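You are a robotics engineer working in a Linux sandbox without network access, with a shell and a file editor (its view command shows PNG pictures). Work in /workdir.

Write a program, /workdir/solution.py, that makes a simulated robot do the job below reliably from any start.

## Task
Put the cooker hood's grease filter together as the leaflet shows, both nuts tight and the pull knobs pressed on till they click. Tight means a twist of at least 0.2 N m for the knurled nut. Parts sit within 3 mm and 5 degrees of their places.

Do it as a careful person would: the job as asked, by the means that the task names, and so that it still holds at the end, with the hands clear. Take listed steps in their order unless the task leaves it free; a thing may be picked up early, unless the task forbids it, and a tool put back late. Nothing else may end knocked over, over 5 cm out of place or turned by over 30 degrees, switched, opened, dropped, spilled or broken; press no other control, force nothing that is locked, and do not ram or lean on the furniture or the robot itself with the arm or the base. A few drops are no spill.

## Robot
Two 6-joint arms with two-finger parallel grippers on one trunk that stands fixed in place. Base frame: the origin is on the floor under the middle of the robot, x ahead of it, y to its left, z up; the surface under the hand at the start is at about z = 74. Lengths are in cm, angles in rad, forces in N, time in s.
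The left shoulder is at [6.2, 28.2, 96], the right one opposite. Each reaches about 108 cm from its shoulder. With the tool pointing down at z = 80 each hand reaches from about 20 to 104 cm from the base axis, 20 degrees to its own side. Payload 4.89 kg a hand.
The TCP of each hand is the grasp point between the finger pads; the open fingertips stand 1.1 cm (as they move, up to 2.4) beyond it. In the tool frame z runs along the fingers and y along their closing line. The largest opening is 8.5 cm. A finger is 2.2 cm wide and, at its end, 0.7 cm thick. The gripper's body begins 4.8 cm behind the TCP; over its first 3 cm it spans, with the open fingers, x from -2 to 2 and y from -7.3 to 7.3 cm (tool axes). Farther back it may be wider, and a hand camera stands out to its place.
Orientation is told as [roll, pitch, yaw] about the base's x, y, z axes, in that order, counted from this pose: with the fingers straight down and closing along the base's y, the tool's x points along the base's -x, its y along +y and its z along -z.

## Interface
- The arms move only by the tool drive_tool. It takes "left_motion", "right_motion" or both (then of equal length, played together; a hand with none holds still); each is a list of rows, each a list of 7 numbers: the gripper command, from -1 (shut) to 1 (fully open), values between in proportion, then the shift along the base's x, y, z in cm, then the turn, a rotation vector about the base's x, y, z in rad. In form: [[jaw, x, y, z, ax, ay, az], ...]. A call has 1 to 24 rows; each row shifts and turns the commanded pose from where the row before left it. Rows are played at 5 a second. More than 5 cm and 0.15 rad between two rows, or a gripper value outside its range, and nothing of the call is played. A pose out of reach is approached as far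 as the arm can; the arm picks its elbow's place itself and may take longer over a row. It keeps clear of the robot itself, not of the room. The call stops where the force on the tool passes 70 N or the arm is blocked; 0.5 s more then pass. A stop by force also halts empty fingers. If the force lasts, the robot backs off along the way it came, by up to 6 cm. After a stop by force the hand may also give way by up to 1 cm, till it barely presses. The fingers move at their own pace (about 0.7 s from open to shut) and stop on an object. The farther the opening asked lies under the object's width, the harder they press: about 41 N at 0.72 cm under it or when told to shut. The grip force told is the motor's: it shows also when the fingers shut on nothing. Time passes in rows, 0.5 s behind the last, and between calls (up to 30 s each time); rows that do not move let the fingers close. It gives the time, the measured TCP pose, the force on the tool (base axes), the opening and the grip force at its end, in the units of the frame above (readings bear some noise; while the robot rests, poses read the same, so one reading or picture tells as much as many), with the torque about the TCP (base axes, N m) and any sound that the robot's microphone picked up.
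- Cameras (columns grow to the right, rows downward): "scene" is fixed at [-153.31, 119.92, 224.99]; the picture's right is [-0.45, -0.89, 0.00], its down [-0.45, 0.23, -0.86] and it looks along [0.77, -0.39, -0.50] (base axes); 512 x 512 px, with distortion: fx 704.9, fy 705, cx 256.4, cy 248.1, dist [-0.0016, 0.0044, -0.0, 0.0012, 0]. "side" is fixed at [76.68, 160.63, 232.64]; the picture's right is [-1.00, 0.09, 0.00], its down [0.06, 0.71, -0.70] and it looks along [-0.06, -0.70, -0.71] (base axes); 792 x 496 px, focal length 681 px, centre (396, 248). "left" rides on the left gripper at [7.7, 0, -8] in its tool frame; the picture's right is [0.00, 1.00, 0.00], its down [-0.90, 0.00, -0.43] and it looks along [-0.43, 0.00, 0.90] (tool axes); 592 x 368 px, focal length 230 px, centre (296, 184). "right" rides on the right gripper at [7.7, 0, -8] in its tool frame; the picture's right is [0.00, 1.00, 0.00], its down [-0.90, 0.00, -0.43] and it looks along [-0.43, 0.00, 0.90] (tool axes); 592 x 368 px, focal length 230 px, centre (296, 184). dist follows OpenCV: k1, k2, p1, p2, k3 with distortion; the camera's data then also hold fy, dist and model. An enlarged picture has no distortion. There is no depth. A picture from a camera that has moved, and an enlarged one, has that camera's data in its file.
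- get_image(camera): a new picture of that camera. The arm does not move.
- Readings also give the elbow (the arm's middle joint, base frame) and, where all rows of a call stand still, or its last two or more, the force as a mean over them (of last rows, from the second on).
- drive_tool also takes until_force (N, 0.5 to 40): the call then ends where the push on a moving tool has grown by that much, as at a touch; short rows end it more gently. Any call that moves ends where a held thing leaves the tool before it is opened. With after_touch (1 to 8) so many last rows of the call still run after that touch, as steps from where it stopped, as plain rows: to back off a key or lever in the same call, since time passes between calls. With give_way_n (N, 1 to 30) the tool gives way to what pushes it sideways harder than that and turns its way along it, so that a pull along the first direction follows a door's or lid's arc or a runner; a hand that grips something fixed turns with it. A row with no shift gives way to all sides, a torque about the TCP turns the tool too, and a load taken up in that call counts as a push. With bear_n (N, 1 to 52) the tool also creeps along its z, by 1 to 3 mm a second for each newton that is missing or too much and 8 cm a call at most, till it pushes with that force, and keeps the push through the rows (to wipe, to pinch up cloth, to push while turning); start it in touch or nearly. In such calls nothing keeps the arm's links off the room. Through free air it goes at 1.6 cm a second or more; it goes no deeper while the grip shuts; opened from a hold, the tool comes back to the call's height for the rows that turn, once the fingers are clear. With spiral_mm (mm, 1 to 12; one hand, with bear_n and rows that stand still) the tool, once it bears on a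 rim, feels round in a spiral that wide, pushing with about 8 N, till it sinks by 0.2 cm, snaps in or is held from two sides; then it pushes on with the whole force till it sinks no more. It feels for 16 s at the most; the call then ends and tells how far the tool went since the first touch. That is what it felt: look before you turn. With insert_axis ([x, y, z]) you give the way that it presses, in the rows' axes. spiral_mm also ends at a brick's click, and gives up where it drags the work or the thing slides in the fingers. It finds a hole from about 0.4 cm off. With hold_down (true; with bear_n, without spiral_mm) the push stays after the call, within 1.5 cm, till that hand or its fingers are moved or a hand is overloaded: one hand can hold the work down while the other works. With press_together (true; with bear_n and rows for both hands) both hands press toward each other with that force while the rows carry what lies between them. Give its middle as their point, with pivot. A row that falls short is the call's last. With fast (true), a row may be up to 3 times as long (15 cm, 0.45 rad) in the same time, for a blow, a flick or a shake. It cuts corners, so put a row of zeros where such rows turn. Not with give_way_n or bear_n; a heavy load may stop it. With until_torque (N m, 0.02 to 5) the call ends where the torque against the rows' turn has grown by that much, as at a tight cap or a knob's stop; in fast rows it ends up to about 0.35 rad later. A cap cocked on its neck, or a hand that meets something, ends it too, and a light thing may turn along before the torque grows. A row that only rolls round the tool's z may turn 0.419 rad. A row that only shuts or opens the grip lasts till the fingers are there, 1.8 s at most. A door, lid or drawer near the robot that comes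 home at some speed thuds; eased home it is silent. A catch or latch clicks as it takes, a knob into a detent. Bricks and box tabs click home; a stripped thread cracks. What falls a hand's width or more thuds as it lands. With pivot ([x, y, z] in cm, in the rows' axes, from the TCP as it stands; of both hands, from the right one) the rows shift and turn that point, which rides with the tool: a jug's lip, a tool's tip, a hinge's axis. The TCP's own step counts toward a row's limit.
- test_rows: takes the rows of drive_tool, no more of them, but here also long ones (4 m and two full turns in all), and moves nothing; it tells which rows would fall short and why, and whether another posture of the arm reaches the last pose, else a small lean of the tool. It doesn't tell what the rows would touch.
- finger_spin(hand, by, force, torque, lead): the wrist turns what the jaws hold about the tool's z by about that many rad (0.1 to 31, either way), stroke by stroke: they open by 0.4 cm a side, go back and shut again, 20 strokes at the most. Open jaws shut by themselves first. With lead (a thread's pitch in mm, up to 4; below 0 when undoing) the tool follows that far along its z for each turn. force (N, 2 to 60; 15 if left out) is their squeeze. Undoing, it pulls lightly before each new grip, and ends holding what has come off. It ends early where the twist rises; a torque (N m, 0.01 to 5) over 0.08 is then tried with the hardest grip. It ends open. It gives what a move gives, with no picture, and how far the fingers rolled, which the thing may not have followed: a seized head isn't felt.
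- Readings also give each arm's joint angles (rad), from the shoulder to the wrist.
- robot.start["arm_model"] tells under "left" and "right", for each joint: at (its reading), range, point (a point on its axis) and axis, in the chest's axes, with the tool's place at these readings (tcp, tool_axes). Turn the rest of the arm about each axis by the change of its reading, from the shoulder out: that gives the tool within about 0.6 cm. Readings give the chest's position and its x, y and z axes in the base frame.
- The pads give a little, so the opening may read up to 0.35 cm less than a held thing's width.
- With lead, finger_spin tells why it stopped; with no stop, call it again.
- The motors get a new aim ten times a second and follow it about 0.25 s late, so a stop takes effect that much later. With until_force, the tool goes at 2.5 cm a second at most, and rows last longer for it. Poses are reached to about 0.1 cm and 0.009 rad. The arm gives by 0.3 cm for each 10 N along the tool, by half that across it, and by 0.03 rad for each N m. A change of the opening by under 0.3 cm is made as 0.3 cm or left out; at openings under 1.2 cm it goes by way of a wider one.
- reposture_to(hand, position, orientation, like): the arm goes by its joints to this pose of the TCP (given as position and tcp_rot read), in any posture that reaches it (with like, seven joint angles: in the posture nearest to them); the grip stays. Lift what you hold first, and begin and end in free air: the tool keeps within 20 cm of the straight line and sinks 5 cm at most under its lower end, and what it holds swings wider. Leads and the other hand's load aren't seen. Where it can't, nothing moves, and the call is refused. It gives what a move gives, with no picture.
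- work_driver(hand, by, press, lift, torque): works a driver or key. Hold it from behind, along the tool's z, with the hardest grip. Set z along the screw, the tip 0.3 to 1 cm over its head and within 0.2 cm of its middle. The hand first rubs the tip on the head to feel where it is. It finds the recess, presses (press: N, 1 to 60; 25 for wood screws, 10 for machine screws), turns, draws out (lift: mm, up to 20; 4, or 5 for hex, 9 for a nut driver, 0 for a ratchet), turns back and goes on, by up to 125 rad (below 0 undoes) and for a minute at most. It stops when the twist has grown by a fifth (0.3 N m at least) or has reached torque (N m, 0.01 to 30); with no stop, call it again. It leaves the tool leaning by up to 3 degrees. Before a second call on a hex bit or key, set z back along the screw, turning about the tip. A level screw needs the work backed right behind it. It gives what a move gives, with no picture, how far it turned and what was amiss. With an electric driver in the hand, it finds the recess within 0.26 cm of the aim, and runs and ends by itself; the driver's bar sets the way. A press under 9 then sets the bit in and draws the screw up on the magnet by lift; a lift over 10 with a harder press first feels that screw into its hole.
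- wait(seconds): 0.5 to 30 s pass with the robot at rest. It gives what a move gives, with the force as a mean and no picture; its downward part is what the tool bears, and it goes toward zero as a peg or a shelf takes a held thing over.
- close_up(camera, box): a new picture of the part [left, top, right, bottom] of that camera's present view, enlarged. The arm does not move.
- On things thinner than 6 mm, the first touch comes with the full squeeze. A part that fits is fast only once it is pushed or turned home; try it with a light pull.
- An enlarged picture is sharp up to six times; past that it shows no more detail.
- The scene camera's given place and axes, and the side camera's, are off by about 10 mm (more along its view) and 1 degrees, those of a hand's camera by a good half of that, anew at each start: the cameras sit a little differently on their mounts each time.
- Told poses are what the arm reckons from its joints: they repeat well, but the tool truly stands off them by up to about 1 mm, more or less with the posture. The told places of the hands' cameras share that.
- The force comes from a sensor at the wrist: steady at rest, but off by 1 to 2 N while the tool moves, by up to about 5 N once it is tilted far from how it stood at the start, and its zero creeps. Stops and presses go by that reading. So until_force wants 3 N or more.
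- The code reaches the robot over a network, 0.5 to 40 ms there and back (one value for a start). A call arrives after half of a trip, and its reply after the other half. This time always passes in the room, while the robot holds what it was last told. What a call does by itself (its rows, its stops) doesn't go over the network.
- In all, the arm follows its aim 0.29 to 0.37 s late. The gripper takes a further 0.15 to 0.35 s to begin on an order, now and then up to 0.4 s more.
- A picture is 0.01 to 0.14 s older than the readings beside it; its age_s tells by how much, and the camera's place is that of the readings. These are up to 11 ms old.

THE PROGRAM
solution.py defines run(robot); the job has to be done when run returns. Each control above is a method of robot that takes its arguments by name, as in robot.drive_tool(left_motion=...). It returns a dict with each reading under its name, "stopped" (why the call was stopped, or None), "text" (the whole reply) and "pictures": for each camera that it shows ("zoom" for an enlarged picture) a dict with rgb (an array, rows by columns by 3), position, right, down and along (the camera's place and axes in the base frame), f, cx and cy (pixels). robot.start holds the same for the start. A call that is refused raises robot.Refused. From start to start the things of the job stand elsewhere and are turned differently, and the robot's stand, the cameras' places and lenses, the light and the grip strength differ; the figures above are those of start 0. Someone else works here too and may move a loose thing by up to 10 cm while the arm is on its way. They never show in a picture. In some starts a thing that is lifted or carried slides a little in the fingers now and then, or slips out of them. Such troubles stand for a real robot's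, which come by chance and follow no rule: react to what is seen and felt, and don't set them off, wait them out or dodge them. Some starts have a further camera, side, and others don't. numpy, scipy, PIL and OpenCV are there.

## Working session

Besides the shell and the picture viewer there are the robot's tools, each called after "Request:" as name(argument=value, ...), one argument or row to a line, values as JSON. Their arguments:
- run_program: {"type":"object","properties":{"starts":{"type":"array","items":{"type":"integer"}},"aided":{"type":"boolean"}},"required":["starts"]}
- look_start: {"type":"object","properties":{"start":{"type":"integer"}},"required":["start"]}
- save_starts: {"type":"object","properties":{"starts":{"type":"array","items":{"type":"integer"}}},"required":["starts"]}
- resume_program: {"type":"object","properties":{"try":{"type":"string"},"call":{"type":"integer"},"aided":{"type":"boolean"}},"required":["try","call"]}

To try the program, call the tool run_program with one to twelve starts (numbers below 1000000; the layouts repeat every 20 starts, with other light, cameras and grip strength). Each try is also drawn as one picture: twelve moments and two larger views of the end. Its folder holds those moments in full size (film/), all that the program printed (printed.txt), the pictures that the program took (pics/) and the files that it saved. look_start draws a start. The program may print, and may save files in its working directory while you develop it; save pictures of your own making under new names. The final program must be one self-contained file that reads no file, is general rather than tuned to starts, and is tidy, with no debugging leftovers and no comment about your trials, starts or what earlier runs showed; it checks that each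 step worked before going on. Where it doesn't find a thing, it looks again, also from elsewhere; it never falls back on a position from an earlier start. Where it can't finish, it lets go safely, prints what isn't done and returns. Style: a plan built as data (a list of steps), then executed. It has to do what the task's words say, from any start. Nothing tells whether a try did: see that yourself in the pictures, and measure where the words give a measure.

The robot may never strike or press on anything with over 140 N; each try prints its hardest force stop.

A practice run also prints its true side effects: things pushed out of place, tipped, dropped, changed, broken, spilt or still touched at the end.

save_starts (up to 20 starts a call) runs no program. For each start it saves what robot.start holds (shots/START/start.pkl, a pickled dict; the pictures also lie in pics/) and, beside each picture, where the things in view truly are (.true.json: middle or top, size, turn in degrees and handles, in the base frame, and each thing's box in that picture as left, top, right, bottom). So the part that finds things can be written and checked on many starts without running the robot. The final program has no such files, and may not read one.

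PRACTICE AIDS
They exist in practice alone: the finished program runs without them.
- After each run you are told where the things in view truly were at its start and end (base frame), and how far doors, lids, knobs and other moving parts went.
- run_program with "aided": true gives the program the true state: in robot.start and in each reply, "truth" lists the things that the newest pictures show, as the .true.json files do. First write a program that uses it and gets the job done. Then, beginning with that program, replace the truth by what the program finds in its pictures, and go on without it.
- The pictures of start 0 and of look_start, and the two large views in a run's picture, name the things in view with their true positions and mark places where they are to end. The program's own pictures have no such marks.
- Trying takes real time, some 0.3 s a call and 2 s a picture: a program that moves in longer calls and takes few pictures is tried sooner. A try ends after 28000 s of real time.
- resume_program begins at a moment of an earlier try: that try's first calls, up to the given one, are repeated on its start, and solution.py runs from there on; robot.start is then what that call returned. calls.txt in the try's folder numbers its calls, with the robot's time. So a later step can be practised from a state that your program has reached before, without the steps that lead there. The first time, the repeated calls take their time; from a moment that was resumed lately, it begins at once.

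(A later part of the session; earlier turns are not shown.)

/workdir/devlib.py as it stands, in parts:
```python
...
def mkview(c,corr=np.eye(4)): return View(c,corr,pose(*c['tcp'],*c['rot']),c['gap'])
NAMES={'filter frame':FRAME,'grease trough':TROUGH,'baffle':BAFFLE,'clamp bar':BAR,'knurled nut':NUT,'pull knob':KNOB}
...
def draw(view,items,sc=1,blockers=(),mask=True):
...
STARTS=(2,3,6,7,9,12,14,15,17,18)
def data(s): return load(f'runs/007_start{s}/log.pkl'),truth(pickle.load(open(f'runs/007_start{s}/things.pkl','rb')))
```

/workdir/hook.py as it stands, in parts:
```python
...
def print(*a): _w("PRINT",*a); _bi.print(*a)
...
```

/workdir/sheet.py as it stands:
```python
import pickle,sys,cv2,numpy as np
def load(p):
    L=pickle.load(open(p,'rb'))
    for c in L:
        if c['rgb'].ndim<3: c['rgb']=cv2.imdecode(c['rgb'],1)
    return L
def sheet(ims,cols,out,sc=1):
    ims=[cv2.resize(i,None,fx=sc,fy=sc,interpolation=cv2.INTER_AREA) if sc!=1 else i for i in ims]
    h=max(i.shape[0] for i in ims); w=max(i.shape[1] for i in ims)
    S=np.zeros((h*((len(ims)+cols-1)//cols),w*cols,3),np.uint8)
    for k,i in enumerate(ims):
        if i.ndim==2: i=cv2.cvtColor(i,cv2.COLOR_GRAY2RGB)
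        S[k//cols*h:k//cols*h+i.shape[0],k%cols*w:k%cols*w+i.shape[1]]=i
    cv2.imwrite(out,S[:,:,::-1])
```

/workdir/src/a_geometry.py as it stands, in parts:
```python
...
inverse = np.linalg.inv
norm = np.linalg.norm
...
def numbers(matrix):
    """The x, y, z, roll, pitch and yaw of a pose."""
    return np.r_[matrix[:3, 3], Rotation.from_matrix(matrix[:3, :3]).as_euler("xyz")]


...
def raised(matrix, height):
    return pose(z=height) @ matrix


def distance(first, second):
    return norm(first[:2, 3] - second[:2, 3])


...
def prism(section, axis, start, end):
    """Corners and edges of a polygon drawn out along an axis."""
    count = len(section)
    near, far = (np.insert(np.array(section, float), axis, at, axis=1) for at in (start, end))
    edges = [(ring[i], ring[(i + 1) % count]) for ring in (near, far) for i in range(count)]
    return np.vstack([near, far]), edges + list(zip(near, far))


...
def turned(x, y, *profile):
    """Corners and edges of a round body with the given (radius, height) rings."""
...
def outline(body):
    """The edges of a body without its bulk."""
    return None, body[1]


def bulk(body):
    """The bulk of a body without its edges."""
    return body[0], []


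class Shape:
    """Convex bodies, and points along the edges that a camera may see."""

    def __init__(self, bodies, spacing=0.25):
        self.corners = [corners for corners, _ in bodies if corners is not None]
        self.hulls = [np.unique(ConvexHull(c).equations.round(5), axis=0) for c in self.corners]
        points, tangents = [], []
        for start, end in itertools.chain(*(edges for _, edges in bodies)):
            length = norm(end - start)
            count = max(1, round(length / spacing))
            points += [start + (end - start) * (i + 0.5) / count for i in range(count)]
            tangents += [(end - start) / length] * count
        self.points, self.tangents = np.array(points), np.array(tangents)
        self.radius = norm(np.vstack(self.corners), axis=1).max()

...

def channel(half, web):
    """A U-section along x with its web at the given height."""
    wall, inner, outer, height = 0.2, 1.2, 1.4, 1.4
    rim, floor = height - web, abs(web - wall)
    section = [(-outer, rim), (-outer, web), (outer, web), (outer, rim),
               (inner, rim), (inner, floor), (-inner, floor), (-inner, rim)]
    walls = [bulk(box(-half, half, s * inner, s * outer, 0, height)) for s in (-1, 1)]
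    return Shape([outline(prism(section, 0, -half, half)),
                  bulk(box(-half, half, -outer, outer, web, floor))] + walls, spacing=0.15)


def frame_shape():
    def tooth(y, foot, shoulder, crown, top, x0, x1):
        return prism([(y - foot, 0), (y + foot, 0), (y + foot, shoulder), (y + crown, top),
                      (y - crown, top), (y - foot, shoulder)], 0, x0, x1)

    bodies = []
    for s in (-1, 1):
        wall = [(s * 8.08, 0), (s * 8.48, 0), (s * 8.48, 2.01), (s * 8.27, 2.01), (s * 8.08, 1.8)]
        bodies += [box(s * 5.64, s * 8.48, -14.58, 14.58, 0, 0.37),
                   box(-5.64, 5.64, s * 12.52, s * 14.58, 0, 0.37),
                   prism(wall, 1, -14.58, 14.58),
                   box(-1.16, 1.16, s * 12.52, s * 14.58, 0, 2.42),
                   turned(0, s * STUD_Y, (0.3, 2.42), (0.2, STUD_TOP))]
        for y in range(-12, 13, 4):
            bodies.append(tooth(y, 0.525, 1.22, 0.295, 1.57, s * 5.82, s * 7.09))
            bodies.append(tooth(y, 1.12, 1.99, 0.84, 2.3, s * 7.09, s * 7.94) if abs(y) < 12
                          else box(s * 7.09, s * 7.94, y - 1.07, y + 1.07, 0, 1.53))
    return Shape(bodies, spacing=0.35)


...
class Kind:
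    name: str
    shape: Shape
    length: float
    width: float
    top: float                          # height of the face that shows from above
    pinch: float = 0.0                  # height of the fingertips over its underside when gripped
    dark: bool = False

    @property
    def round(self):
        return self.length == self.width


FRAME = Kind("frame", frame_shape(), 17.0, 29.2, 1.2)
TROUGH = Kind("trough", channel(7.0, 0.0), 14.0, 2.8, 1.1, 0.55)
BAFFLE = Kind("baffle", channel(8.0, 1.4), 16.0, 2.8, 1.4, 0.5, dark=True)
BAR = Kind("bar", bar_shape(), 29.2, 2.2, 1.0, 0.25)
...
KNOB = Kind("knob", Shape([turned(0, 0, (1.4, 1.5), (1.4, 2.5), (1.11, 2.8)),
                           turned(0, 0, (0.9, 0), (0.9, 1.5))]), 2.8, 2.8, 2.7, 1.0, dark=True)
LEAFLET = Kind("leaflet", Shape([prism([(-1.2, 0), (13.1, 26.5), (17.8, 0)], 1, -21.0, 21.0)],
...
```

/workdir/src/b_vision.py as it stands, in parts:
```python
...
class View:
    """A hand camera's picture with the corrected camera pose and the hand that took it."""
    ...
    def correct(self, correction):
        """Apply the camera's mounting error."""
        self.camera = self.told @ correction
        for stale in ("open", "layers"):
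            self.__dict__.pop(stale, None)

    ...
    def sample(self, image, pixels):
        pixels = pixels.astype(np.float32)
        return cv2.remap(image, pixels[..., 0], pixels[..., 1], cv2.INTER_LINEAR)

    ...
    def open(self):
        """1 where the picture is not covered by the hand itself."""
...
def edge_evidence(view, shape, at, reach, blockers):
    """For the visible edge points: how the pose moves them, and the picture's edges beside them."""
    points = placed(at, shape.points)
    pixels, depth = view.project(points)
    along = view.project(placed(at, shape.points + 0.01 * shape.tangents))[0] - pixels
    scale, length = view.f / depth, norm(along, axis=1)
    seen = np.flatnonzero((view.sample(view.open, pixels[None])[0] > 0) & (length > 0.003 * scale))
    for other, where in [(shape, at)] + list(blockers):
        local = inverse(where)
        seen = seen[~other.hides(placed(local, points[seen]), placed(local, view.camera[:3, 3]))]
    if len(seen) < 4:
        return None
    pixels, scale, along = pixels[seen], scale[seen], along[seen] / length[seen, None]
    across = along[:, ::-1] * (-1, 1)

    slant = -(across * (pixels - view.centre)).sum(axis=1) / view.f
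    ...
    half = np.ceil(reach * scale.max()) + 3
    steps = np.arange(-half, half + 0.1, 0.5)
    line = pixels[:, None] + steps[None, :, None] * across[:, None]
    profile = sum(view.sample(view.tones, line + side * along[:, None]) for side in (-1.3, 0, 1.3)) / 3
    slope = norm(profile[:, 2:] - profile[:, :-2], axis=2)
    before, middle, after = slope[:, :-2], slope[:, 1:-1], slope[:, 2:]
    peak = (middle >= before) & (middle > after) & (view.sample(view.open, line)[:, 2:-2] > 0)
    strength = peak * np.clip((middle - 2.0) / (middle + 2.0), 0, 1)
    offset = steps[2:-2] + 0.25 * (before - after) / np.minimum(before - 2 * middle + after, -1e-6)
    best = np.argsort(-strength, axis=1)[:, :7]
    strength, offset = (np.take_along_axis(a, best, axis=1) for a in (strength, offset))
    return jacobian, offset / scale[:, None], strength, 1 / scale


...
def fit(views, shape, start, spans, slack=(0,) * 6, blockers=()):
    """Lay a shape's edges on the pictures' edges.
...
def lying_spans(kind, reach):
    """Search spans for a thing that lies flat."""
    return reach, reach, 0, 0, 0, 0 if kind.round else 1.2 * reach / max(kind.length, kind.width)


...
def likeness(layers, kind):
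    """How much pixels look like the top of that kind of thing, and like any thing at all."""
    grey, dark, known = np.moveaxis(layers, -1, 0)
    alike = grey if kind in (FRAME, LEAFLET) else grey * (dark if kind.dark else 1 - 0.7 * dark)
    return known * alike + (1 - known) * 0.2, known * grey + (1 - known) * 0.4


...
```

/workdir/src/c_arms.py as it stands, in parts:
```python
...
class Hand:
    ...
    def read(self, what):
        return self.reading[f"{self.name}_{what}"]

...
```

```bash
cd /workdir; grep -v "fit#.*calibrate" runs/010_start0/dev.txt | grep -n "" | sed -n '40,125p' | cut -c1-230; grep "CAL\|FIND" runs/010_start0/dev.txt | head -9 | cut -c1-200
```

```text
40:66 t=65 move<calibrate<survey r [74.42, 5.09, 90.37] [0.007, 0.291, 0.002] gap 8.53 F [0.3, 0.1, 0.1] M [-0.02, 0.05, 0.03]  
41:69 test right every row is in reach
42:70 t=68 move<calibrate<survey r [70.61, 8.31, 90.06] [0.0, -0.058, -1.002] gap 8.53 F [0.6, 0.3, 0.2] M [-0.03, 0.1, 0.0]  
43:CAL [0.33, -0.309, 0.463, -0.003, 0.013, 0.002] [72.519, 5.008, 74.058, 0.0, 0.0, -0.009] 0.07398210704327039
44:FIND leaflet [[93.72, 17.43, 0.0]]
45:FIND bar [[58.36, -4.91, 1.58]]
46:FIND baffle [[71.92, -41.91, 1.01], [62.51, -30.18, 1.46], [70.5, -20.78, -1.38], [82.23, -29.19, 1.4], [85.59, -8.0, 1.39]]
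47:FIND trough [[81.45, 35.14, 0.05], [54.8, 37.67, -1.36], [65.99, 42.61, 0.67], [66.12, 54.61, -0.33], [79.77, 24.34, 0.01], [62.17, 24.63, -0.12]]
48:FIND knob [[86.29, 17.0, 0.0], [81.22, 41.89, 0.0]]
49:FIND nut [[92.59, -12.08, 0.0], [89.04, -37.43, 0.0]]
50:73 t=102 move<park<use r [43.88, -48.03, 106.0] [0.0, 0.0, 0.004] gap 8.53 F [0.2, -0.3, -0.1] M [0.03, 0.04, -0.01]  
51:74 test left every row is in reach
52:75 t=104 open_to<pick<fetch l [43.99, 48.02, 106.04] [-0.002, -0.002, 0.003] gap 4.44 F [-0.1, -0.6, 0.2] M [0.09, -0.01, 0.0]  
53:76 t=108 move<travel<pick l [54.16, 40.81, 82.9] [0.0, 0.0, -1.355] gap 4.44 F [-0.4, -0.4, 0.5] M [0.05, -0.05, 0.0]  
54:   fit#36 sight trough sup 0.63 d [0.007, -0.003, 0.0, 0.0, 0.0, 0.001] at [54.802, 37.665, 73.968, 0.0, 0.0, -1.354]
55:79 t=110 move<pick<fetch l [54.13, 40.7, 80.88] [0.0, 0.0, -1.355] gap 4.44 F [-0.1, -0.2, 0.9] M [0.02, -0.02, 0.01]  
56:80 t=112 feel<pick<fetch l [54.12, 40.83, 76.86] [0.0, 0.0, -1.355] gap 4.44 F [-0.6, -0.9, 0.2] M [0.13, -0.08, 0.01]  
57:   fit#37 sight trough sup 0.62 d [-0.05, 0.009, 0.0, 0.0, 0.0, -0.0] at [54.799, 37.716, 73.968, 0.0, 0.0, -1.354]
58:83 t=114 move<settle<pick l [54.12, 40.83, 76.87] [0.0, 0.0, -1.355] gap 4.44 F [-0.5, -0.8, 0.3] M [0.13, -0.06, 0.01]  
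59:84 t=116 open_to<pick<fetch l [54.12, 40.83, 76.87] [0.0, 0.0, -1.355] gap 2.81 F [-0.7, -0.8, 2.0] M [-0.02, -0.04, -0.05]  
60:85 t=120 move<travel<insert l [69.37, 15.11, 80.88] [0.002, 0.0, -0.009] gap 2.81 F [-0.8, -0.5, 0.3] M [0.08, -0.09, 0.01]  
61:   fit#38 align trough sup 0.63 d [-0.02, 0.027, 0.024, 0.0, -0.004, 0.001] at [72.538, 15.114, 78.002, 0.002, -0.004, -0.008]
62:   fit#39 locate_frame frame sup 0.62 d [0.008, 0.001, 0.014, 0.0, 0.0, 0.0] at [72.528, 5.009, 73.982, 0.0, 0.0, -0.009]
63:88 t=121 move<settle<align l [69.46, 14.99, 79.81] [-0.002, 0.01, -0.009] gap 2.81 F [-0.4, -0.5, 0.1] M [0.08, -0.04, 0.01]  
64:   fit#40 align trough sup 0.63 d [-0.005, -0.025, 0.018, -0.0, 0.002, -0.0] at [72.593, 14.958, 76.918, -0.002, 0.009, -0.008]
65:   fit#41 locate_frame frame sup 0.62 d [0.001, -0.013, 0.042, 0.0, 0.0, -0.0] at [72.528, 4.996, 74.01, 0.0, 0.0, -0.009]
66:91 t=126 feel<insert<perform l [69.48, 14.99, 77.26] [0.0, 0.002, -0.007] gap 2.81 F [-1.1, -0.9, 2.2] M [0.19, 0.06, 0.01] stopped in row 19 (left hand): the force on the tool changed by as much as was asked; the commanded pos
67:92 t=128 open_to<release<perform l [69.48, 14.99, 77.26] [0.0, 0.002, -0.007] gap 3.28 F [-0.3, -1.2, 0.6] M [0.17, -0.04, 0.01]  
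68:93 t=130 release<perform<run l [69.47, 14.98, 82.08] [0.0, 0.002, -0.007] gap 3.28 F [-0.2, -0.4, -0.2] M [0.06, -0.01, -0.01]  
69:94 t=133 open_to<check<perform l [69.47, 14.98, 82.08] [0.0, 0.002, -0.007] gap 8.47 F [-0.2, -0.3, -0.2] M [0.05, -0.01, -0.01]  
70:95 t=134 move<check<perform l [72.64, 15.08, 83.33] [0.0, 0.003, -0.017] gap 8.47 F [-0.4, -0.6, 0.3] M [0.08, -0.05, -0.01]  
71:   fit#42 locate_frame frame sup 0.62 d [0.004, -0.003, -0.003, 0.0, 0.0, 0.0] at [72.532, 4.993, 73.965, 0.0, 0.0, -0.009]
72:   fit#43 check trough sup 0.30 d [-0.017, -0.09, 0.179, -0.044, 0.008, 0.001] at [72.607, 14.903, 74.544, -0.044, 0.008, -0.008]
73:PRINT trough at +10 support 0.3 off 0.31 [-0.017 -0.09   0.179 -0.044  0.008  0.001]
74:98 test left every row is in reach
75:99 t=137 open_to<pick<fetch l [72.64, 15.05, 83.35] [0.0, 0.003, -0.017] gap 4.47 F [-0.4, -0.4, 0.3] M [0.06, -0.04, -0.01]  
76:100 t=140 move<travel<pick l [62.17, 24.67, 82.86] [-0.001, 0.004, -0.113] gap 4.47 F [-0.3, -0.4, 0.7] M [0.06, -0.04, 0.0]  
77:   fit#44 sight trough sup 0.76 d [0.013, -0.022, 0.0, 0.0, 0.0, -0.002] at [62.185, 24.607, 73.968, 0.0, 0.0, -0.122]
78:103 t=141 move<pick<fetch l [62.2, 24.56, 80.92] [-0.002, 0.004, -0.122] gap 4.47 F [-0.4, -0.4, 0.7] M [0.05, -0.05, 0.0]  
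79:104 t=144 feel<pick<fetch l [62.18, 24.56, 76.79] [0.002, -0.003, -0.122] gap 4.47 F [-0.3, -0.4, 0.8] M [0.06, -0.03, 0.01]  
80:   fit#45 sight trough sup 0.76 d [0.006, -0.02, 0.0, 0.0, 0.0, -0.0] at [62.188, 24.586, 73.968, 0.0, 0.0, -0.122]
81:107 t=145 move<settle<pick l [62.18, 24.58, 76.89] [0.002, -0.003, -0.122] gap 4.47 F [-0.6, -0.1, 0.3] M [0.01, -0.08, 0.0]  
82:108 t=147 open_to<pick<fetch l [62.18, 24.58, 76.9] [0.002, -0.003, -0.122] gap 2.81 F [-0.2, -0.6, 0.4] M [0.08, -0.06, -0.01]  
83:109 t=150 move<travel<insert l [72.61, 11.0, 80.8] [-0.002, 0.003, -0.014] gap 2.81 F [-0.7, -0.4, -0.2] M [0.07, -0.1, 0.0]  
84:   fit#46 align trough sup 0.65 d [0.01, 0.003, 0.001, -0.002, 0.003, -0.001] at [72.61, 10.997, 77.868, -0.004, 0.006, -0.015]
85:   fit#47 locate_frame frame sup 0.62 d [0.015, 0.013, -0.005, 0.0, 0.0, -0.0] at [72.548, 5.006, 73.963, 0.0, 0.0, -0.009]
86:112 t=152 move<settle<align l [72.61, 10.99, 79.76] [0.004, -0.007, -0.005] gap 2.81 F [0.0, -0.6, 0.4] M [0.09, 0.01, 0.01]  
87:   fit#48 align trough sup 0.70 d [0.008, 0.015, 0.034, -0.002, -0.002, -0.0] at [72.648, 11.019, 76.863, -0.0, -0.007, -0.006]
88:   fit#49 locate_frame frame sup 0.63 d [0.009, 0.016, 0.022, 0.0, 0.0, 0.0] at [72.557, 5.022, 73.99, 0.0, 0.0, -0.009]
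89:115 t=156 feel<insert<perform l [72.63, 10.99, 77.29] [0.004, -0.005, -0.005] gap 2.81 F [0.0, -0.7, 1.4] M [0.11, 0.07, 0.01] stopped in row 19 (left hand): the force on the tool changed by as much as was asked; the commanded 
90:116 t=159 open_to<release<perform l [72.63, 10.99, 77.29] [0.004, -0.005, -0.005] gap 3.28 F [-0.5, -0.5, 0.4] M [0.08, -0.06, 0.01]  
91:117 t=161 release<perform<run l [72.54, 11.03, 82.09] [0.004, -0.005, -0.005] gap 3.28 F [-0.5, -0.3, -0.3] M [0.05, -0.07, -0.01]  
92:118 t=163 open_to<check<perform l [72.54, 11.03, 82.09] [0.004, -0.005, -0.005] gap 8.53 F [0.0, -0.5, -0.2] M [0.09, 0.0, -0.01]  
93:119 t=164 move<check<perform l [72.61, 10.99, 83.3] [-0.005, -0.002, -0.014] gap 8.53 F [-0.5, -0.3, -0.5] M [0.04, -0.06, -0.01]  
94:   fit#50 locate_frame frame sup 0.63 d [-0.016, 0.219, 0.015, 0.0, 0.0, 0.001] at [72.543, 5.241, 73.982, 0.0, 0.0, -0.008]
95:   fit#51 check trough sup 0.43 d [0.023, -0.063, 0.032, 0.005, -0.002, -0.0] at [72.615, 11.177, 74.414, 0.005, -0.002, -0.008]
96:PRINT trough at +6 support 0.43 off 0.09 [ 0.023 -0.063  0.032  0.005 -0.002 -0.   ]
97:122 test left every row is in reach
98:123 t=167 open_to<pick<fetch l [72.61, 10.99, 83.3] [-0.005, -0.002, -0.014] gap 4.44 F [-0.3, -0.4, -0.5] M [0.06, -0.03, -0.02]  
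99:124 t=171 move<travel<pick l [66.05, 42.61, 82.95] [0.0, 0.003, 0.679] gap 4.44 F [0.0, -0.6, 0.2] M [0.1, 0.0, 0.0]  
100:   fit#52 sight trough sup 0.70 d [-0.034, -0.001, 0.0, 0.0, 0.0, -0.0] at [65.968, 42.591, 73.968, 0.0, 0.0, 0.674]
101:127 t=172 move<pick<fetch l [65.95, 42.6, 80.86] [0.006, -0.002, 0.674] gap 4.44 F [-0.6, -0.8, 0.5] M [0.13, -0.08, 0.0]  
102:128 t=175 feel<pick<fetch l [65.99, 42.59, 76.83] [-0.003, 0.002, 0.674] gap 4.44 F [-0.6, -0.4, 0.3] M [0.06, -0.07, 0.01]  
103:   fit#53 sight trough sup 0.72 d [0.039, -0.022, 0.0, 0.0, 0.0, 0.001] at [66.012, 42.598, 73.968, 0.0, 0.0, 0.675]
104:131 t=176 move<settle<pick l [66.0, 42.59, 76.96] [-0.002, 0.002, 0.672] gap 4.44 F [0.1, -0.3, 0.2] M [0.05, 0.03, 0.0]  
105:132 t=178 open_to<pick<fetch l [66.0, 42.59, 76.97] [-0.002, 0.002, 0.672] gap 2.81 F [-0.2, -0.2, 0.3] M [0.08, -0.06, 0.0]  
106:133 t=182 move<travel<insert l [72.47, 7.29, 80.86] [0.004, -0.007, -0.007] gap 2.81 F [-0.4, -0.7, 0.2] M [0.11, -0.04, 0.01]  
107:   fit#54 align trough sup 0.65 d [0.023, -0.046, 0.03, 0.001, -0.004, 0.001] at [72.534, 7.255, 77.888, 0.005, -0.011, -0.006]
108:   fit#55 locate_frame frame sup 0.59 d [-0.002, -0.012, 0.021, 0.0, 0.0, -0.0] at [72.54, 5.229, 73.989, 0.0, 0.0, -0.009]
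109:136 t=184 move<settle<align l [72.5, 7.26, 79.8] [0.0, 0.005, -0.005] gap 2.81 F [-0.4, -0.6, 0.2] M [0.1, -0.05, 0.0]  
110:   fit#56 align trough sup 0.61 d [-0.007, 0.019, 0.008, -0.0, -0.006, -0.002] at [72.522, 7.233, 76.836, 0.0, -0.004, -0.005]
111:   fit#57 locate_frame frame sup 0.59 d [0.002, -0.005, 0.006, 0.0, 0.0, 0.0] at [72.542, 5.224, 73.973, 0.0, 0.0, -0.009]
112:139 t=189 feel<insert<perform l [72.54, 7.25, 77.36] [0.0, 0.002, -0.005] gap 2.81 F [-0.1, -0.5, 1.3] M [0.05, -0.13, 0.01] stopped in row 19 (left hand): the force on the tool changed by as much as was asked; the commanded p
113:140 t=191 open_to<release<perform l [72.53, 7.21, 77.37] [-0.002, 0.004, -0.007] gap 3.28 F [-0.8, -2.9, 1.1] M [0.08, -0.03, 0.0]  
114:141 t=193 release<perform<run l [72.56, 7.3, 82.13] [0.0, 0.002, -0.005] gap 3.28 F [-0.5, -0.6, 0.9] M [0.08, -0.07, -0.02]  
115:142 t=195 open_to<check<perform l [72.56, 7.3, 82.13] [0.0, 0.002, -0.005] gap 8.53 F [-0.3, -0.3, 0.4] M [0.05, -0.05, -0.02]  
116:143 t=196 move<check<perform l [72.5, 7.21, 83.28] [0.0, 0.002, -0.014] gap 8.53 F [-0.4, -0.7, 0.2] M [0.11, -0.03, -0.01]  
117:   fit#58 locate_frame frame sup 0.62 d [0.001, 0.089, 0.015, 0.0, 0.0, 0.0] at [72.544, 5.313, 73.983, 0.0, 0.0, -0.008]
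118:   fit#59 check trough sup 0.49 d [0.008, -0.01, 0.031, 0.004, -0.0, 0.003] at [72.569, 7.303, 74.414, 0.004, -0.0, -0.005]
119:PRINT trough at +2 support 0.49 off 0.05 [ 0.008 -0.01   0.031  0.004 -0.     0.003]
120:146 test left every row is in reach
121:147 t=199 open_to<pick<fetch l [72.5, 7.21, 83.27] [0.0, 0.002, -0.014] gap 4.41 F [-0.6, -0.5, 0.3] M [0.08, -0.06, -0.01]  
122:148 t=204 move<travel<pick l [66.12, 54.61, 82.94] [-0.002, 0.004, -0.325] gap 4.41 F [-0.7, -0.9, 0.4] M [0.13, -0.09, 0.0]  
123:   fit#60 sight trough sup 0.72 d [-0.029, 0.001, 0.0, 0.0, 0.0, 0.001] at [66.096, 54.616, 73.968, 0.0, 0.0, -0.327]
124:151 t=205 move<pick<fetch l [66.07, 54.66, 80.93] [-0.002, 0.004, -0.334] gap 4.41 F [0.0, -0.8, 0.4] M [0.12, 0.02, 0.0]  
125:152 t=208 feel<pick<fetch l [66.1, 54.65, 76.82] [0.004, -0.005, -0.325] gap 4.41 F [-0.1, -0.7, 0.5] M [0.11, -0.01, 0.0]  
FIND frame [[72.49, 5.22, -0.01]]
CAL [-0.16, -0.122, 0.135, 0.002, -0.0, -0.005] [72.546, 4.993, 73.968, 0.0, 0.0, -0.009] 0.06945401023145563
CAL [0.33, -0.309, 0.463, -0.003, 0.013, 0.002] [72.519, 5.008, 74.058, 0.0, 0.0, -0.009] 0.07398210704327039
FIND leaflet [[93.72, 17.43, 0.0]]
FIND bar [[58.36, -4.91, 1.58]]
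FIND baffle [[71.92, -41.91, 1.01], [62.51, -30.18, 1.46], [70.5, -20.78, -1.38], [82.23, -29.19, 1.4], [85.59, -8.0, 1.39]]
FIND trough [[81.45, 35.14, 0.05], [54.8, 37.67, -1.36], [65.99, 42.61, 0.67], [66.12, 54.61, -0.33], [79.77, 24.34, 0.01], [62.17, 24.63, -0.12]]
FIND knob [[86.29, 17.0, 0.0], [81.22, 41.89, 0.0]]
FIND nut [[92.59, -12.08, 0.0], [89.04, -37.43, 0.0]]
```

```bash
cd /workdir; cat > show.py <<'EOF'
"""show.py run fitnumbers... : overlay of recorded fits"""
from devlib import *
KINDS={k.name:k for k in vars(M).values() if isinstance(k,Kind)}
def rec(run): return pickle.load(open(glob.glob(f'runs/{run}*')[0]+'/rec.pkl','rb'))
def getview(LOG,i,camera,hand,gap):
    c=dict(list(LOG[i][2]['pictures'].values())[0]); c['rgb']=cv2.imdecode(c['rgb'],1)
    v=View(c,np.eye(4),hand,gap); v.correct(inverse(v.told)@camera); return v
def getfit(LOG,f):
    who,nm,vs,start,at,sup,spans,slack,bl=f
    return [getview(LOG,*v) for v in vs],KINDS[nm].shape,start,spans,slack,[(KINDS[a].shape,b) for a,b in bl]
if __name__=='__main__':
    LOG,FITS=rec(sys.argv[1]); ims=[]
    for a in sys.argv[2:]:
        n=int(a.rstrip('rwz')); V,shape,start,spans,slack,bl=getfit(LOG,FITS[n])
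        if 'z' in a: V=V[-1:]
        if 'w' in a: V=V[:1]
        for v in V: ims.append(v.rgb.astype(np.uint8) if 'r' in a else draw(v,[(shape,FITS[n][4])],blockers=bl))
    sheet(ims,min(3,len(ims)) if len(ims)!=4 else 2,'tmp/a.png')
EOF
grep "fit#.*align" runs/010_start0/dev.txt | tail -8 | cut -c1-160
```

```text
   fit#94 align baffle sup 0.14 d [-0.226, -0.039, -0.152, 0.001, -0.011, -0.0] at [72.323, -2.212, 77.735, -0.001, -0.016, -0.012]
   fit#97 align baffle sup 0.15 d [-0.088, -0.016, -0.127, 0.0, -0.013, 0.002] at [72.283, -2.266, 77.751, 0.0, -0.013, -0.005]
   fit#100 align baffle sup 0.16 d [-0.132, -0.036, -0.127, -0.0, -0.01, 0.004] at [72.288, -2.19, 77.721, 0.005, -0.017, -0.0]
   fit#103 align baffle sup 0.15 d [-0.177, -0.034, -0.127, 0.0, -0.013, -0.004] at [72.311, -2.219, 77.72, 0.005, -0.018, -0.009]
   fit#106 align baffle sup 0.23 d [-0.132, 0.002, -0.099, -0.0, -0.013, -0.006] at [72.317, -2.212, 77.718, -0.002, -0.017, -0.015]
   fit#108 align baffle sup 0.17 d [-0.135, -0.03, -0.09, 0.0, 0.015, -0.001] at [72.305, -2.183, 76.882, -0.002, 0.016, -0.007]
   fit#111 align baffle sup 0.32 d [-0.08, -0.035, -0.062, 0.0, -0.02, -0.001] at [72.291, -2.18, 77.726, -0.002, -0.022, -0.011]
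   fit#113 align baffle sup 0.16 d [-0.116, 0.015, -0.053, 0.0, 0.013, 0.001] at [72.296, -2.232, 76.965, -0.002, 0.012, -0.012]
```

```bash
cd /workdir; python3 show.py 010 94r 94 43rz 43z
```

```text
(no output)
```

View /workdir/tmp/a.png

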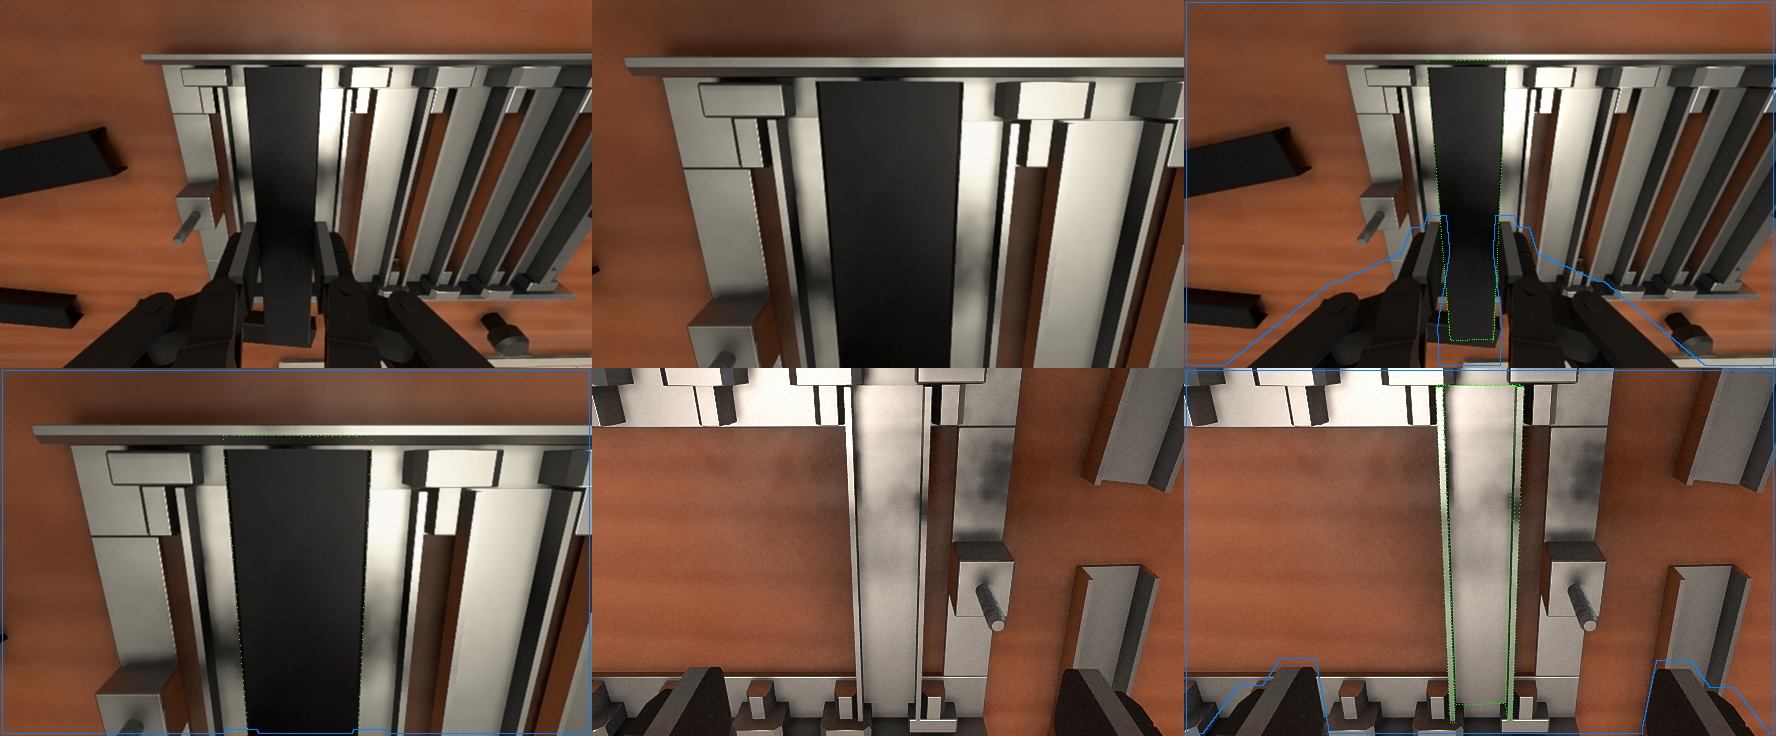

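```bash
cd /workdir; python3 - <<'EOF'
s=open('src/a_geometry.py').read()
s=s.replace('''    def __init__(self, bodies, spacing=0.25):
''','''    def __init__(self, bodies, spacing=0.25, black=None):
        self.black = black              # a point on its top, if it is black
''')
s=s.replace('''def channel(half, web):
    """A U-section along x with its web at the given height."""
    wall, inner, outer, height = 0.2, 1.2, 1.4, 1.4
    rim, floor = height - web, abs(web - wall)
''','''def channel(half, web, floor, rim, **looks):
    """A U-section along x, by the heights of its web's outside and inside and of its rims."""
    inner, outer = 1.2, 1.4
''').replace("s * inner, s * outer, 0, height))","s * inner, s * outer, web, rim))").replace("+ walls, spacing=0.15)","+ walls, 0.15, **looks)")
s=s.replace("channel(7.0, 0.0)","channel(7.0, 0.0, 0.2, 1.4)").replace("channel(8.0, 1.4)","channel(8.0, 1.35, 1.2, 0.0, black=True)")
s=s.replace("turned(0, 0, (0.9, 0), (0.9, 1.5))]), 2.8","turned(0, 0, (0.9, 0), (0.9, 1.5))], black=True), 2.8")
s=s.replace("black=None):\n        self.black = black              # a point on its top, if it is black","black=False):\n        self.black = black")
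s=s.replace(", dark=True","").replace("    dark: bool = False\n","")
s=s.replace("2.8, 1.1, 0.55)","2.8, 1.1, 0.75)").replace("2.8, 1.4, 0.5)","2.8, 1.4, 0.7)")
open('src/a_geometry.py','w').write(s)
s=open('src/b_vision.py').read()
s=s.replace("kind.dark","kind.shape.black")
s=s.replace('''    offset = steps[2:-2] +''','''    if shape.black:
        own = np.median(view.sample(view.tones, (pixels + 0.3 * (pixels.mean(axis=0) - pixels))[None])[0, :, 1])
        darkest = cv2.erode(profile[..., 1], np.ones((1, 13)))[:, 2:-2]
        strength *= np.clip((1.8 - darkest / own) / 0.4, 0, 1)
    offset = steps[2:-2] +''')
open('src/b_vision.py','w').write(s)
EOF
cat > refit.py <<'EOF'
"""refit.py run who kind : redo recorded fits with the present code"""
from show import *
LOG,FITS=rec(sys.argv[1])
for n,f in enumerate(FITS):
    if f[0]==sys.argv[2] and f[1]==sys.argv[3]:
        a=getfit(LOG,f); at,sup=fit(*a); print(n,'old %.2f'%f[5],numbers(inverse(f[3])@f[4]),'new %.2f'%sup,numbers(inverse(f[3])@at))
EOF
python3 refit.py 010 align baffle; python3 refit.py 010 sight baffle | head -5
```

```text
94 old 0.14 [-0.226 -0.039 -0.152  0.001 -0.011 -0.   ] new 0.14 [-0.225 -0.039 -0.101  0.001 -0.011  0.   ]
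97 old 0.15 [-0.088 -0.016 -0.127  0.    -0.013  0.002] new 0.15 [-0.088 -0.017 -0.077 -0.    -0.013  0.002]
100 old 0.16 [-0.132 -0.036 -0.127 -0.    -0.01   0.004] new 0.16 [-0.131 -0.036 -0.077 -0.    -0.01   0.004]
103 old 0.15 [-0.177 -0.034 -0.127  0.    -0.013 -0.004] new 0.15 [-0.177 -0.035 -0.076  0.    -0.013 -0.004]
106 old 0.23 [-0.132  0.002 -0.099 -0.    -0.013 -0.006] new 0.23 [-0.132  0.002 -0.052 -0.    -0.013 -0.006]
108 old 0.17 [-0.135 -0.03  -0.09   0.     0.015 -0.001] new 0.16 [-0.132 -0.029 -0.035  0.     0.014 -0.001]
111 old 0.32 [-0.08  -0.035 -0.062  0.    -0.02  -0.001] new 0.32 [-0.08  -0.035 -0.013  0.    -0.02  -0.001]
113 old 0.16 [-0.116  0.015 -0.053  0.     0.013  0.001] new 0.15 [-0.113  0.016  0.001  0.     0.013  0.001]
92 old 0.68 [0.053 0.078 0.    0.    0.    0.   ] new 0.69 [0.057 0.077 0.    0.    0.    0.   ]
93 old 0.62 [-0.015 -0.01   0.     0.     0.     0.001] new 0.56 [-0.012 -0.015  0.     0.     0.    -0.   ]
95 old 0.75 [-0.038 -0.064  0.     0.     0.     0.001] new 0.53 [-0.027 -0.065  0.     0.     0.     0.001]
96 old 0.64 [-0.    -0.027  0.     0.     0.    -0.   ] new 0.12 [ 0.142 -0.029  0.     0.     0.     0.   ]
98 old 0.72 [-0.006  0.011  0.     0.     0.    -0.001] new 0.68 [-0.     0.01   0.     0.     0.    -0.001]
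```

```bash
cd /workdir; cat > t4.py <<'EOF'
from show import *
LOG,FITS=rec('010')
for n in (94,96):
  V,shape,start,spans,slack,bl=getfit(LOG,FITS[n])
  for v in V:
    J,o,s,p=edge_evidence(v,shape,start,1.0,bl); i=np.flatnonzero(abs(J[:,0])>0.3)
    print(n,len(J),len(i))
    for k in i[::7]: print('  ',J[k,[0,2,4]].round(2),(o[k,:3]/J[k,0]).round(2),s[k,:3].round(2))
EOF
python3 t4.py; python3 show.py 010 96r 96
```

```text
94 215 54
   [ 1.12 -0.02  1.33] [ 0.01 -0.22 -0.07] [0.94 0.94 0.93]
   [ 1.12 -0.02  1.33] [-0.22 -0.4  -0.  ] [0.95 0.93 0.87]
   [ 1.12 -0.02  1.33] [-0.23 -0.4  -0.07] [0.95 0.75 0.75]
   [-1.12  0.02 -1.16] [-0.24 -0.08  0.01] [0.95 0.9  0.88]
   [-1.12  0.02 -1.16] [-0.23 -0.41 -0.01] [0.95 0.93 0.87]
   [ 0.6   1.05 -7.63] [ 0.19  1.99 -2.83] [0.89 0.15 0.  ]
   [ 0.6   1.05 -7.63] [2.21 0.37 1.71] [0.92 0.9  0.68]
   [ 0.6   1.05 -7.63] [2.21 0.56 1.68] [0.94 0.88 0.68]
94 119 35
   [ 1.12 -0.02  1.33] [ 0.   -0.23 -0.4 ] [0.94 0.93 0.93]
   [ 1.12 -0.02  1.33] [-0.23 -0.39 -0.01] [0.94 0.92 0.9 ]
   [ 1.12 -0.02  1.33] [-0.24 -0.41 -0.07] [0.95 0.94 0.93]
   [-1.12  0.02 -1.16] [-0.24 -0.41 -0.  ] [0.95 0.94 0.93]
   [-1.12  0.02 -1.16] [-0.24 -0.41 -0.01] [0.95 0.92 0.89]
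96 269 54
   [ 1.12 -0.02  1.34] [-0.    0.49  0.94] [0.65 0.19 0.04]
   [ 1.12 -0.02  1.34] [-0.99 -0.97 -0.99] [0. 0. 0.]
   [ 1.12 -0.02  1.34] [-875.12  387.63  869.69] [0. 0. 0.]
   [-1.12  0.02 -1.17] [983.56 361.1    0.97] [0. 0. 0.]
   [-1.12  0.02 -1.17] [  0.96   0.97 120.19] [0. 0. 0.]
   [ 0.6   1.05 -7.55] [ 0.12 -1.75 -0.43] [0.89 0.2  0.18]
   [ 0.6   1.05 -7.55] [ 0.14 -1.98 -3.28] [0.93 0.06 0.  ]
   [ 0.6   1.05 -7.55] [ 0.14 -2.3  -3.24] [0.92 0.13 0.  ]
96 269 54
   [ 1.12 -0.02  1.34] [0.   0.91 0.55] [0.73 0.37 0.21]
   [ 1.12 -0.02  1.34] [     -0.   1011140.43      -0.94] [0.01 0.   0.  ]
   [ 1.12 -0.02  1.34] [1727725.52      -0.95      -1.09] [0. 0. 0.]
   [-1.12  0.02 -1.17] [    0.96 -1160.8  -2227.  ] [0. 0. 0.]
   [-1.12  0.02 -1.17] [-0.01  0.95  0.95] [0. 0. 0.]
   [ 0.6   1.05 -7.55] [  0.14  -0.73 582.44] [0.9  0.06 0.  ]
   [ 0.6   1.05 -7.55] [    0.16    -3.44 -3843.03] [0.93 0.   0.  ]
   [ 0.6   1.05 -7.55] [ 0.17 -3.32 -3.31] [0.92 0.   0.  ]
```

View /workdir/tmp/a.png

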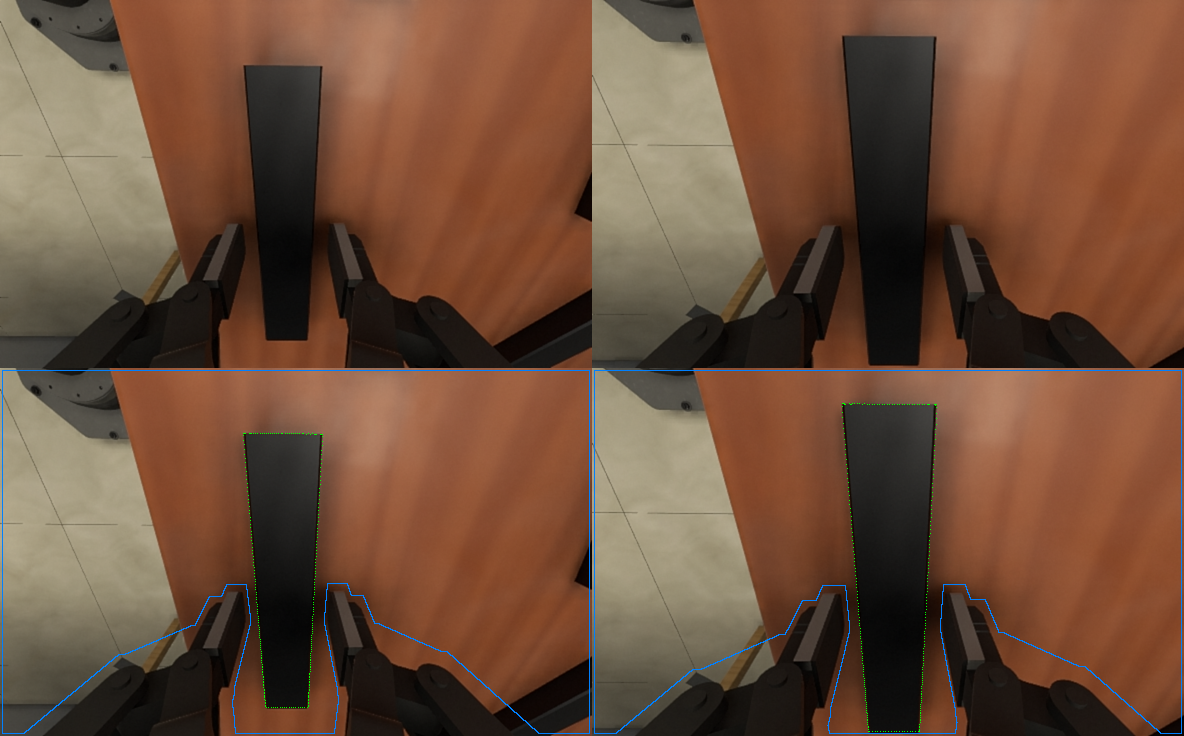

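```bash
cd /workdir; python3 - <<'EOF'
import re
s=open('src/a_geometry.py').read()
s=s.replace('''    def __init__(self, bodies, spacing=0.25, black=False):
        self.black = black
''','''    def __init__(self, bodies, spacing=0.25):
''')
i=s.index('def channel'); j=s.index('def frame_shape')
s=s[:i]+'''def channel(half, upturned):
    """A U-section along x with bevelled corners."""
    side = [(1.34, 0.0), (1.4, 0.06), (1.4, 1.4), (1.2, 1.4), (1.2, 0.2)]
    web, wall = [side[0], side[1], (1.4, 0.2)], [side[1], side[2], side[3], (1.2, 0.06)]

    def mirrored(points):
        return [(-y, z) for y, z in reversed(points)]

    def drawn(section):
        return prism([(y, 1.4 - z if upturned else z) for y, z in section], 0, -half, half)

    bodies = [bulk(drawn(section)) for section in (web + mirrored(web), wall, mirrored(wall))]
    return Shape([outline(drawn(side + mirrored(side)))] + bodies, spacing=0.15)


'''+s[j:]
s=s.replace("channel(7.0, 0.0, 0.2, 1.4)","channel(7.0, False)").replace("channel(8.0, 1.35, 1.2, 0.0, black=True), 16.0, 2.8, 1.4, 0.7)","channel(8.0, True), 16.0, 2.8, 1.4, 0.7, black=True)")
s=s.replace("], black=True), 2.8, 2.8, 2.7, 1.0)","]), 2.8, 2.8, 2.7, 1.0, black=True)")
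s=s.replace('''when gripped
''','''when gripped
    black: bool = False
''')
open('src/a_geometry.py','w').write(s)
s=open('src/b_vision.py').read()
i=s.index("    if shape.black:"); j=s.index("    offset = steps[2:-2] +")
s=s[:i]+s[j:]
s=s.replace("kind.shape.black","kind.black")
s=s.replace('''    seen = np.flatnonzero((view.sample(view.open, pixels[None])[0] > 0) & (length > 0.003 * scale))
''','''    seen = np.flatnonzero((view.sample(view.open, pixels[None])[0] > 0) & (length > 0.003 * scale))
''')
open('src/b_vision.py','w').write(s)
EOF
cat > t5.py <<'EOF'
from devlib import *
K=pickle.load(open('tmp/K.pkl','rb')); R={}; ims=[]
for s in STARTS:
    L,T=data(s); C=[c for c in L if c['tag'] in NAMES]
    for a,b in zip(C[::2],C[1::2]):
        kind=NAMES[a['tag']]; k,f=K[s,a['hand']]; V=[mkview(a,k),mkview(b,k)]
        t=min([p for kk,p in T if kk is kind],key=lambda p:norm(p[:2,3]-a['tcp'][:2])); t=raised(t,f[2,3]-74)
        q,sup=fit(V,kind.shape,t,lying_spans(kind,0.5))
        q2,sup2=fit(V[1:],kind.shape,q,(0.1,0.1,0.3,0,0,0),(0,0,0,0,0,0 if kind.round else .01))
        R.setdefault(kind.name,[]).append((sup,sup2,q2[2,3]-q[2,3],distance(q,t)))
        if s in (3,12): ims.append(draw(V[1],[(kind.shape,q)]))
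for k in R: print(k); print(np.array(R[k]).T.round(2))
sheet(ims[:9],3,'tmp/a.png')
EOF
python3 t5.py
```

```text
trough
[[0.74 0.43 0.49 0.59 0.39 0.7  0.65 0.43 0.64 0.51]
 [0.8  0.15 0.16 0.64 0.15 0.75 0.71 0.56 0.69 0.53]
 [0.08 0.39 0.43 0.11 0.41 0.1  0.12 0.22 0.12 0.22]
 [0.01 0.09 0.19 0.03 0.08 0.01 0.08 0.06 0.11 0.07]]
knob
[[0.62 0.46 0.64 0.54 0.52 0.7  0.68 0.48 0.69 0.6 ]
 [0.6  0.47 0.66 0.56 0.56 0.67 0.67 0.52 0.68 0.65]
 [0.03 0.02 0.05 0.03 0.03 0.04 0.02 0.05 0.03 0.  ]
 [0.09 0.1  0.22 0.04 0.1  0.07 0.06 0.13 0.08 0.05]]
baffle
[[0.57 0.61 0.67 0.61 0.67 0.63 0.68 0.63 0.67 0.68]
 [0.11 0.58 0.67 0.59 0.67 0.61 0.67 0.6  0.66 0.69]
 [0.33 0.03 0.05 0.07 0.04 0.02 0.05 0.04 0.03 0.04]
 [0.02 0.03 0.14 0.09 0.1  0.03 0.03 0.02 0.08 0.05]]
nut
[[ 0.67  0.66  0.86  0.69  0.89  0.69  0.9   0.63  0.83  0.88]
 [ 0.73  0.72  0.79  0.76  0.79  0.69  0.78  0.72  0.77  0.78]
 [ 0.05 -0.02 -0.04  0.05 -0.03 -0.01 -0.02  0.   -0.01 -0.04]
 [ 0.11  0.1   0.14  0.03  0.09  0.05  0.04  0.01  0.12  0.09]]
bar
[[ 0.53  0.62  0.62  0.49  0.65  0.63  0.65  0.55  0.68  0.64]
 [ 0.34  0.62  0.58  0.45  0.61  0.66  0.63  0.52  0.63  0.6 ]
 [-0.04 -0.01 -0.07  0.02 -0.02  0.03 -0.01  0.03 -0.02 -0.02]
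 [ 0.07  0.1   0.09  0.1   0.06  0.03  0.07  0.05  0.15  0.04]]
```

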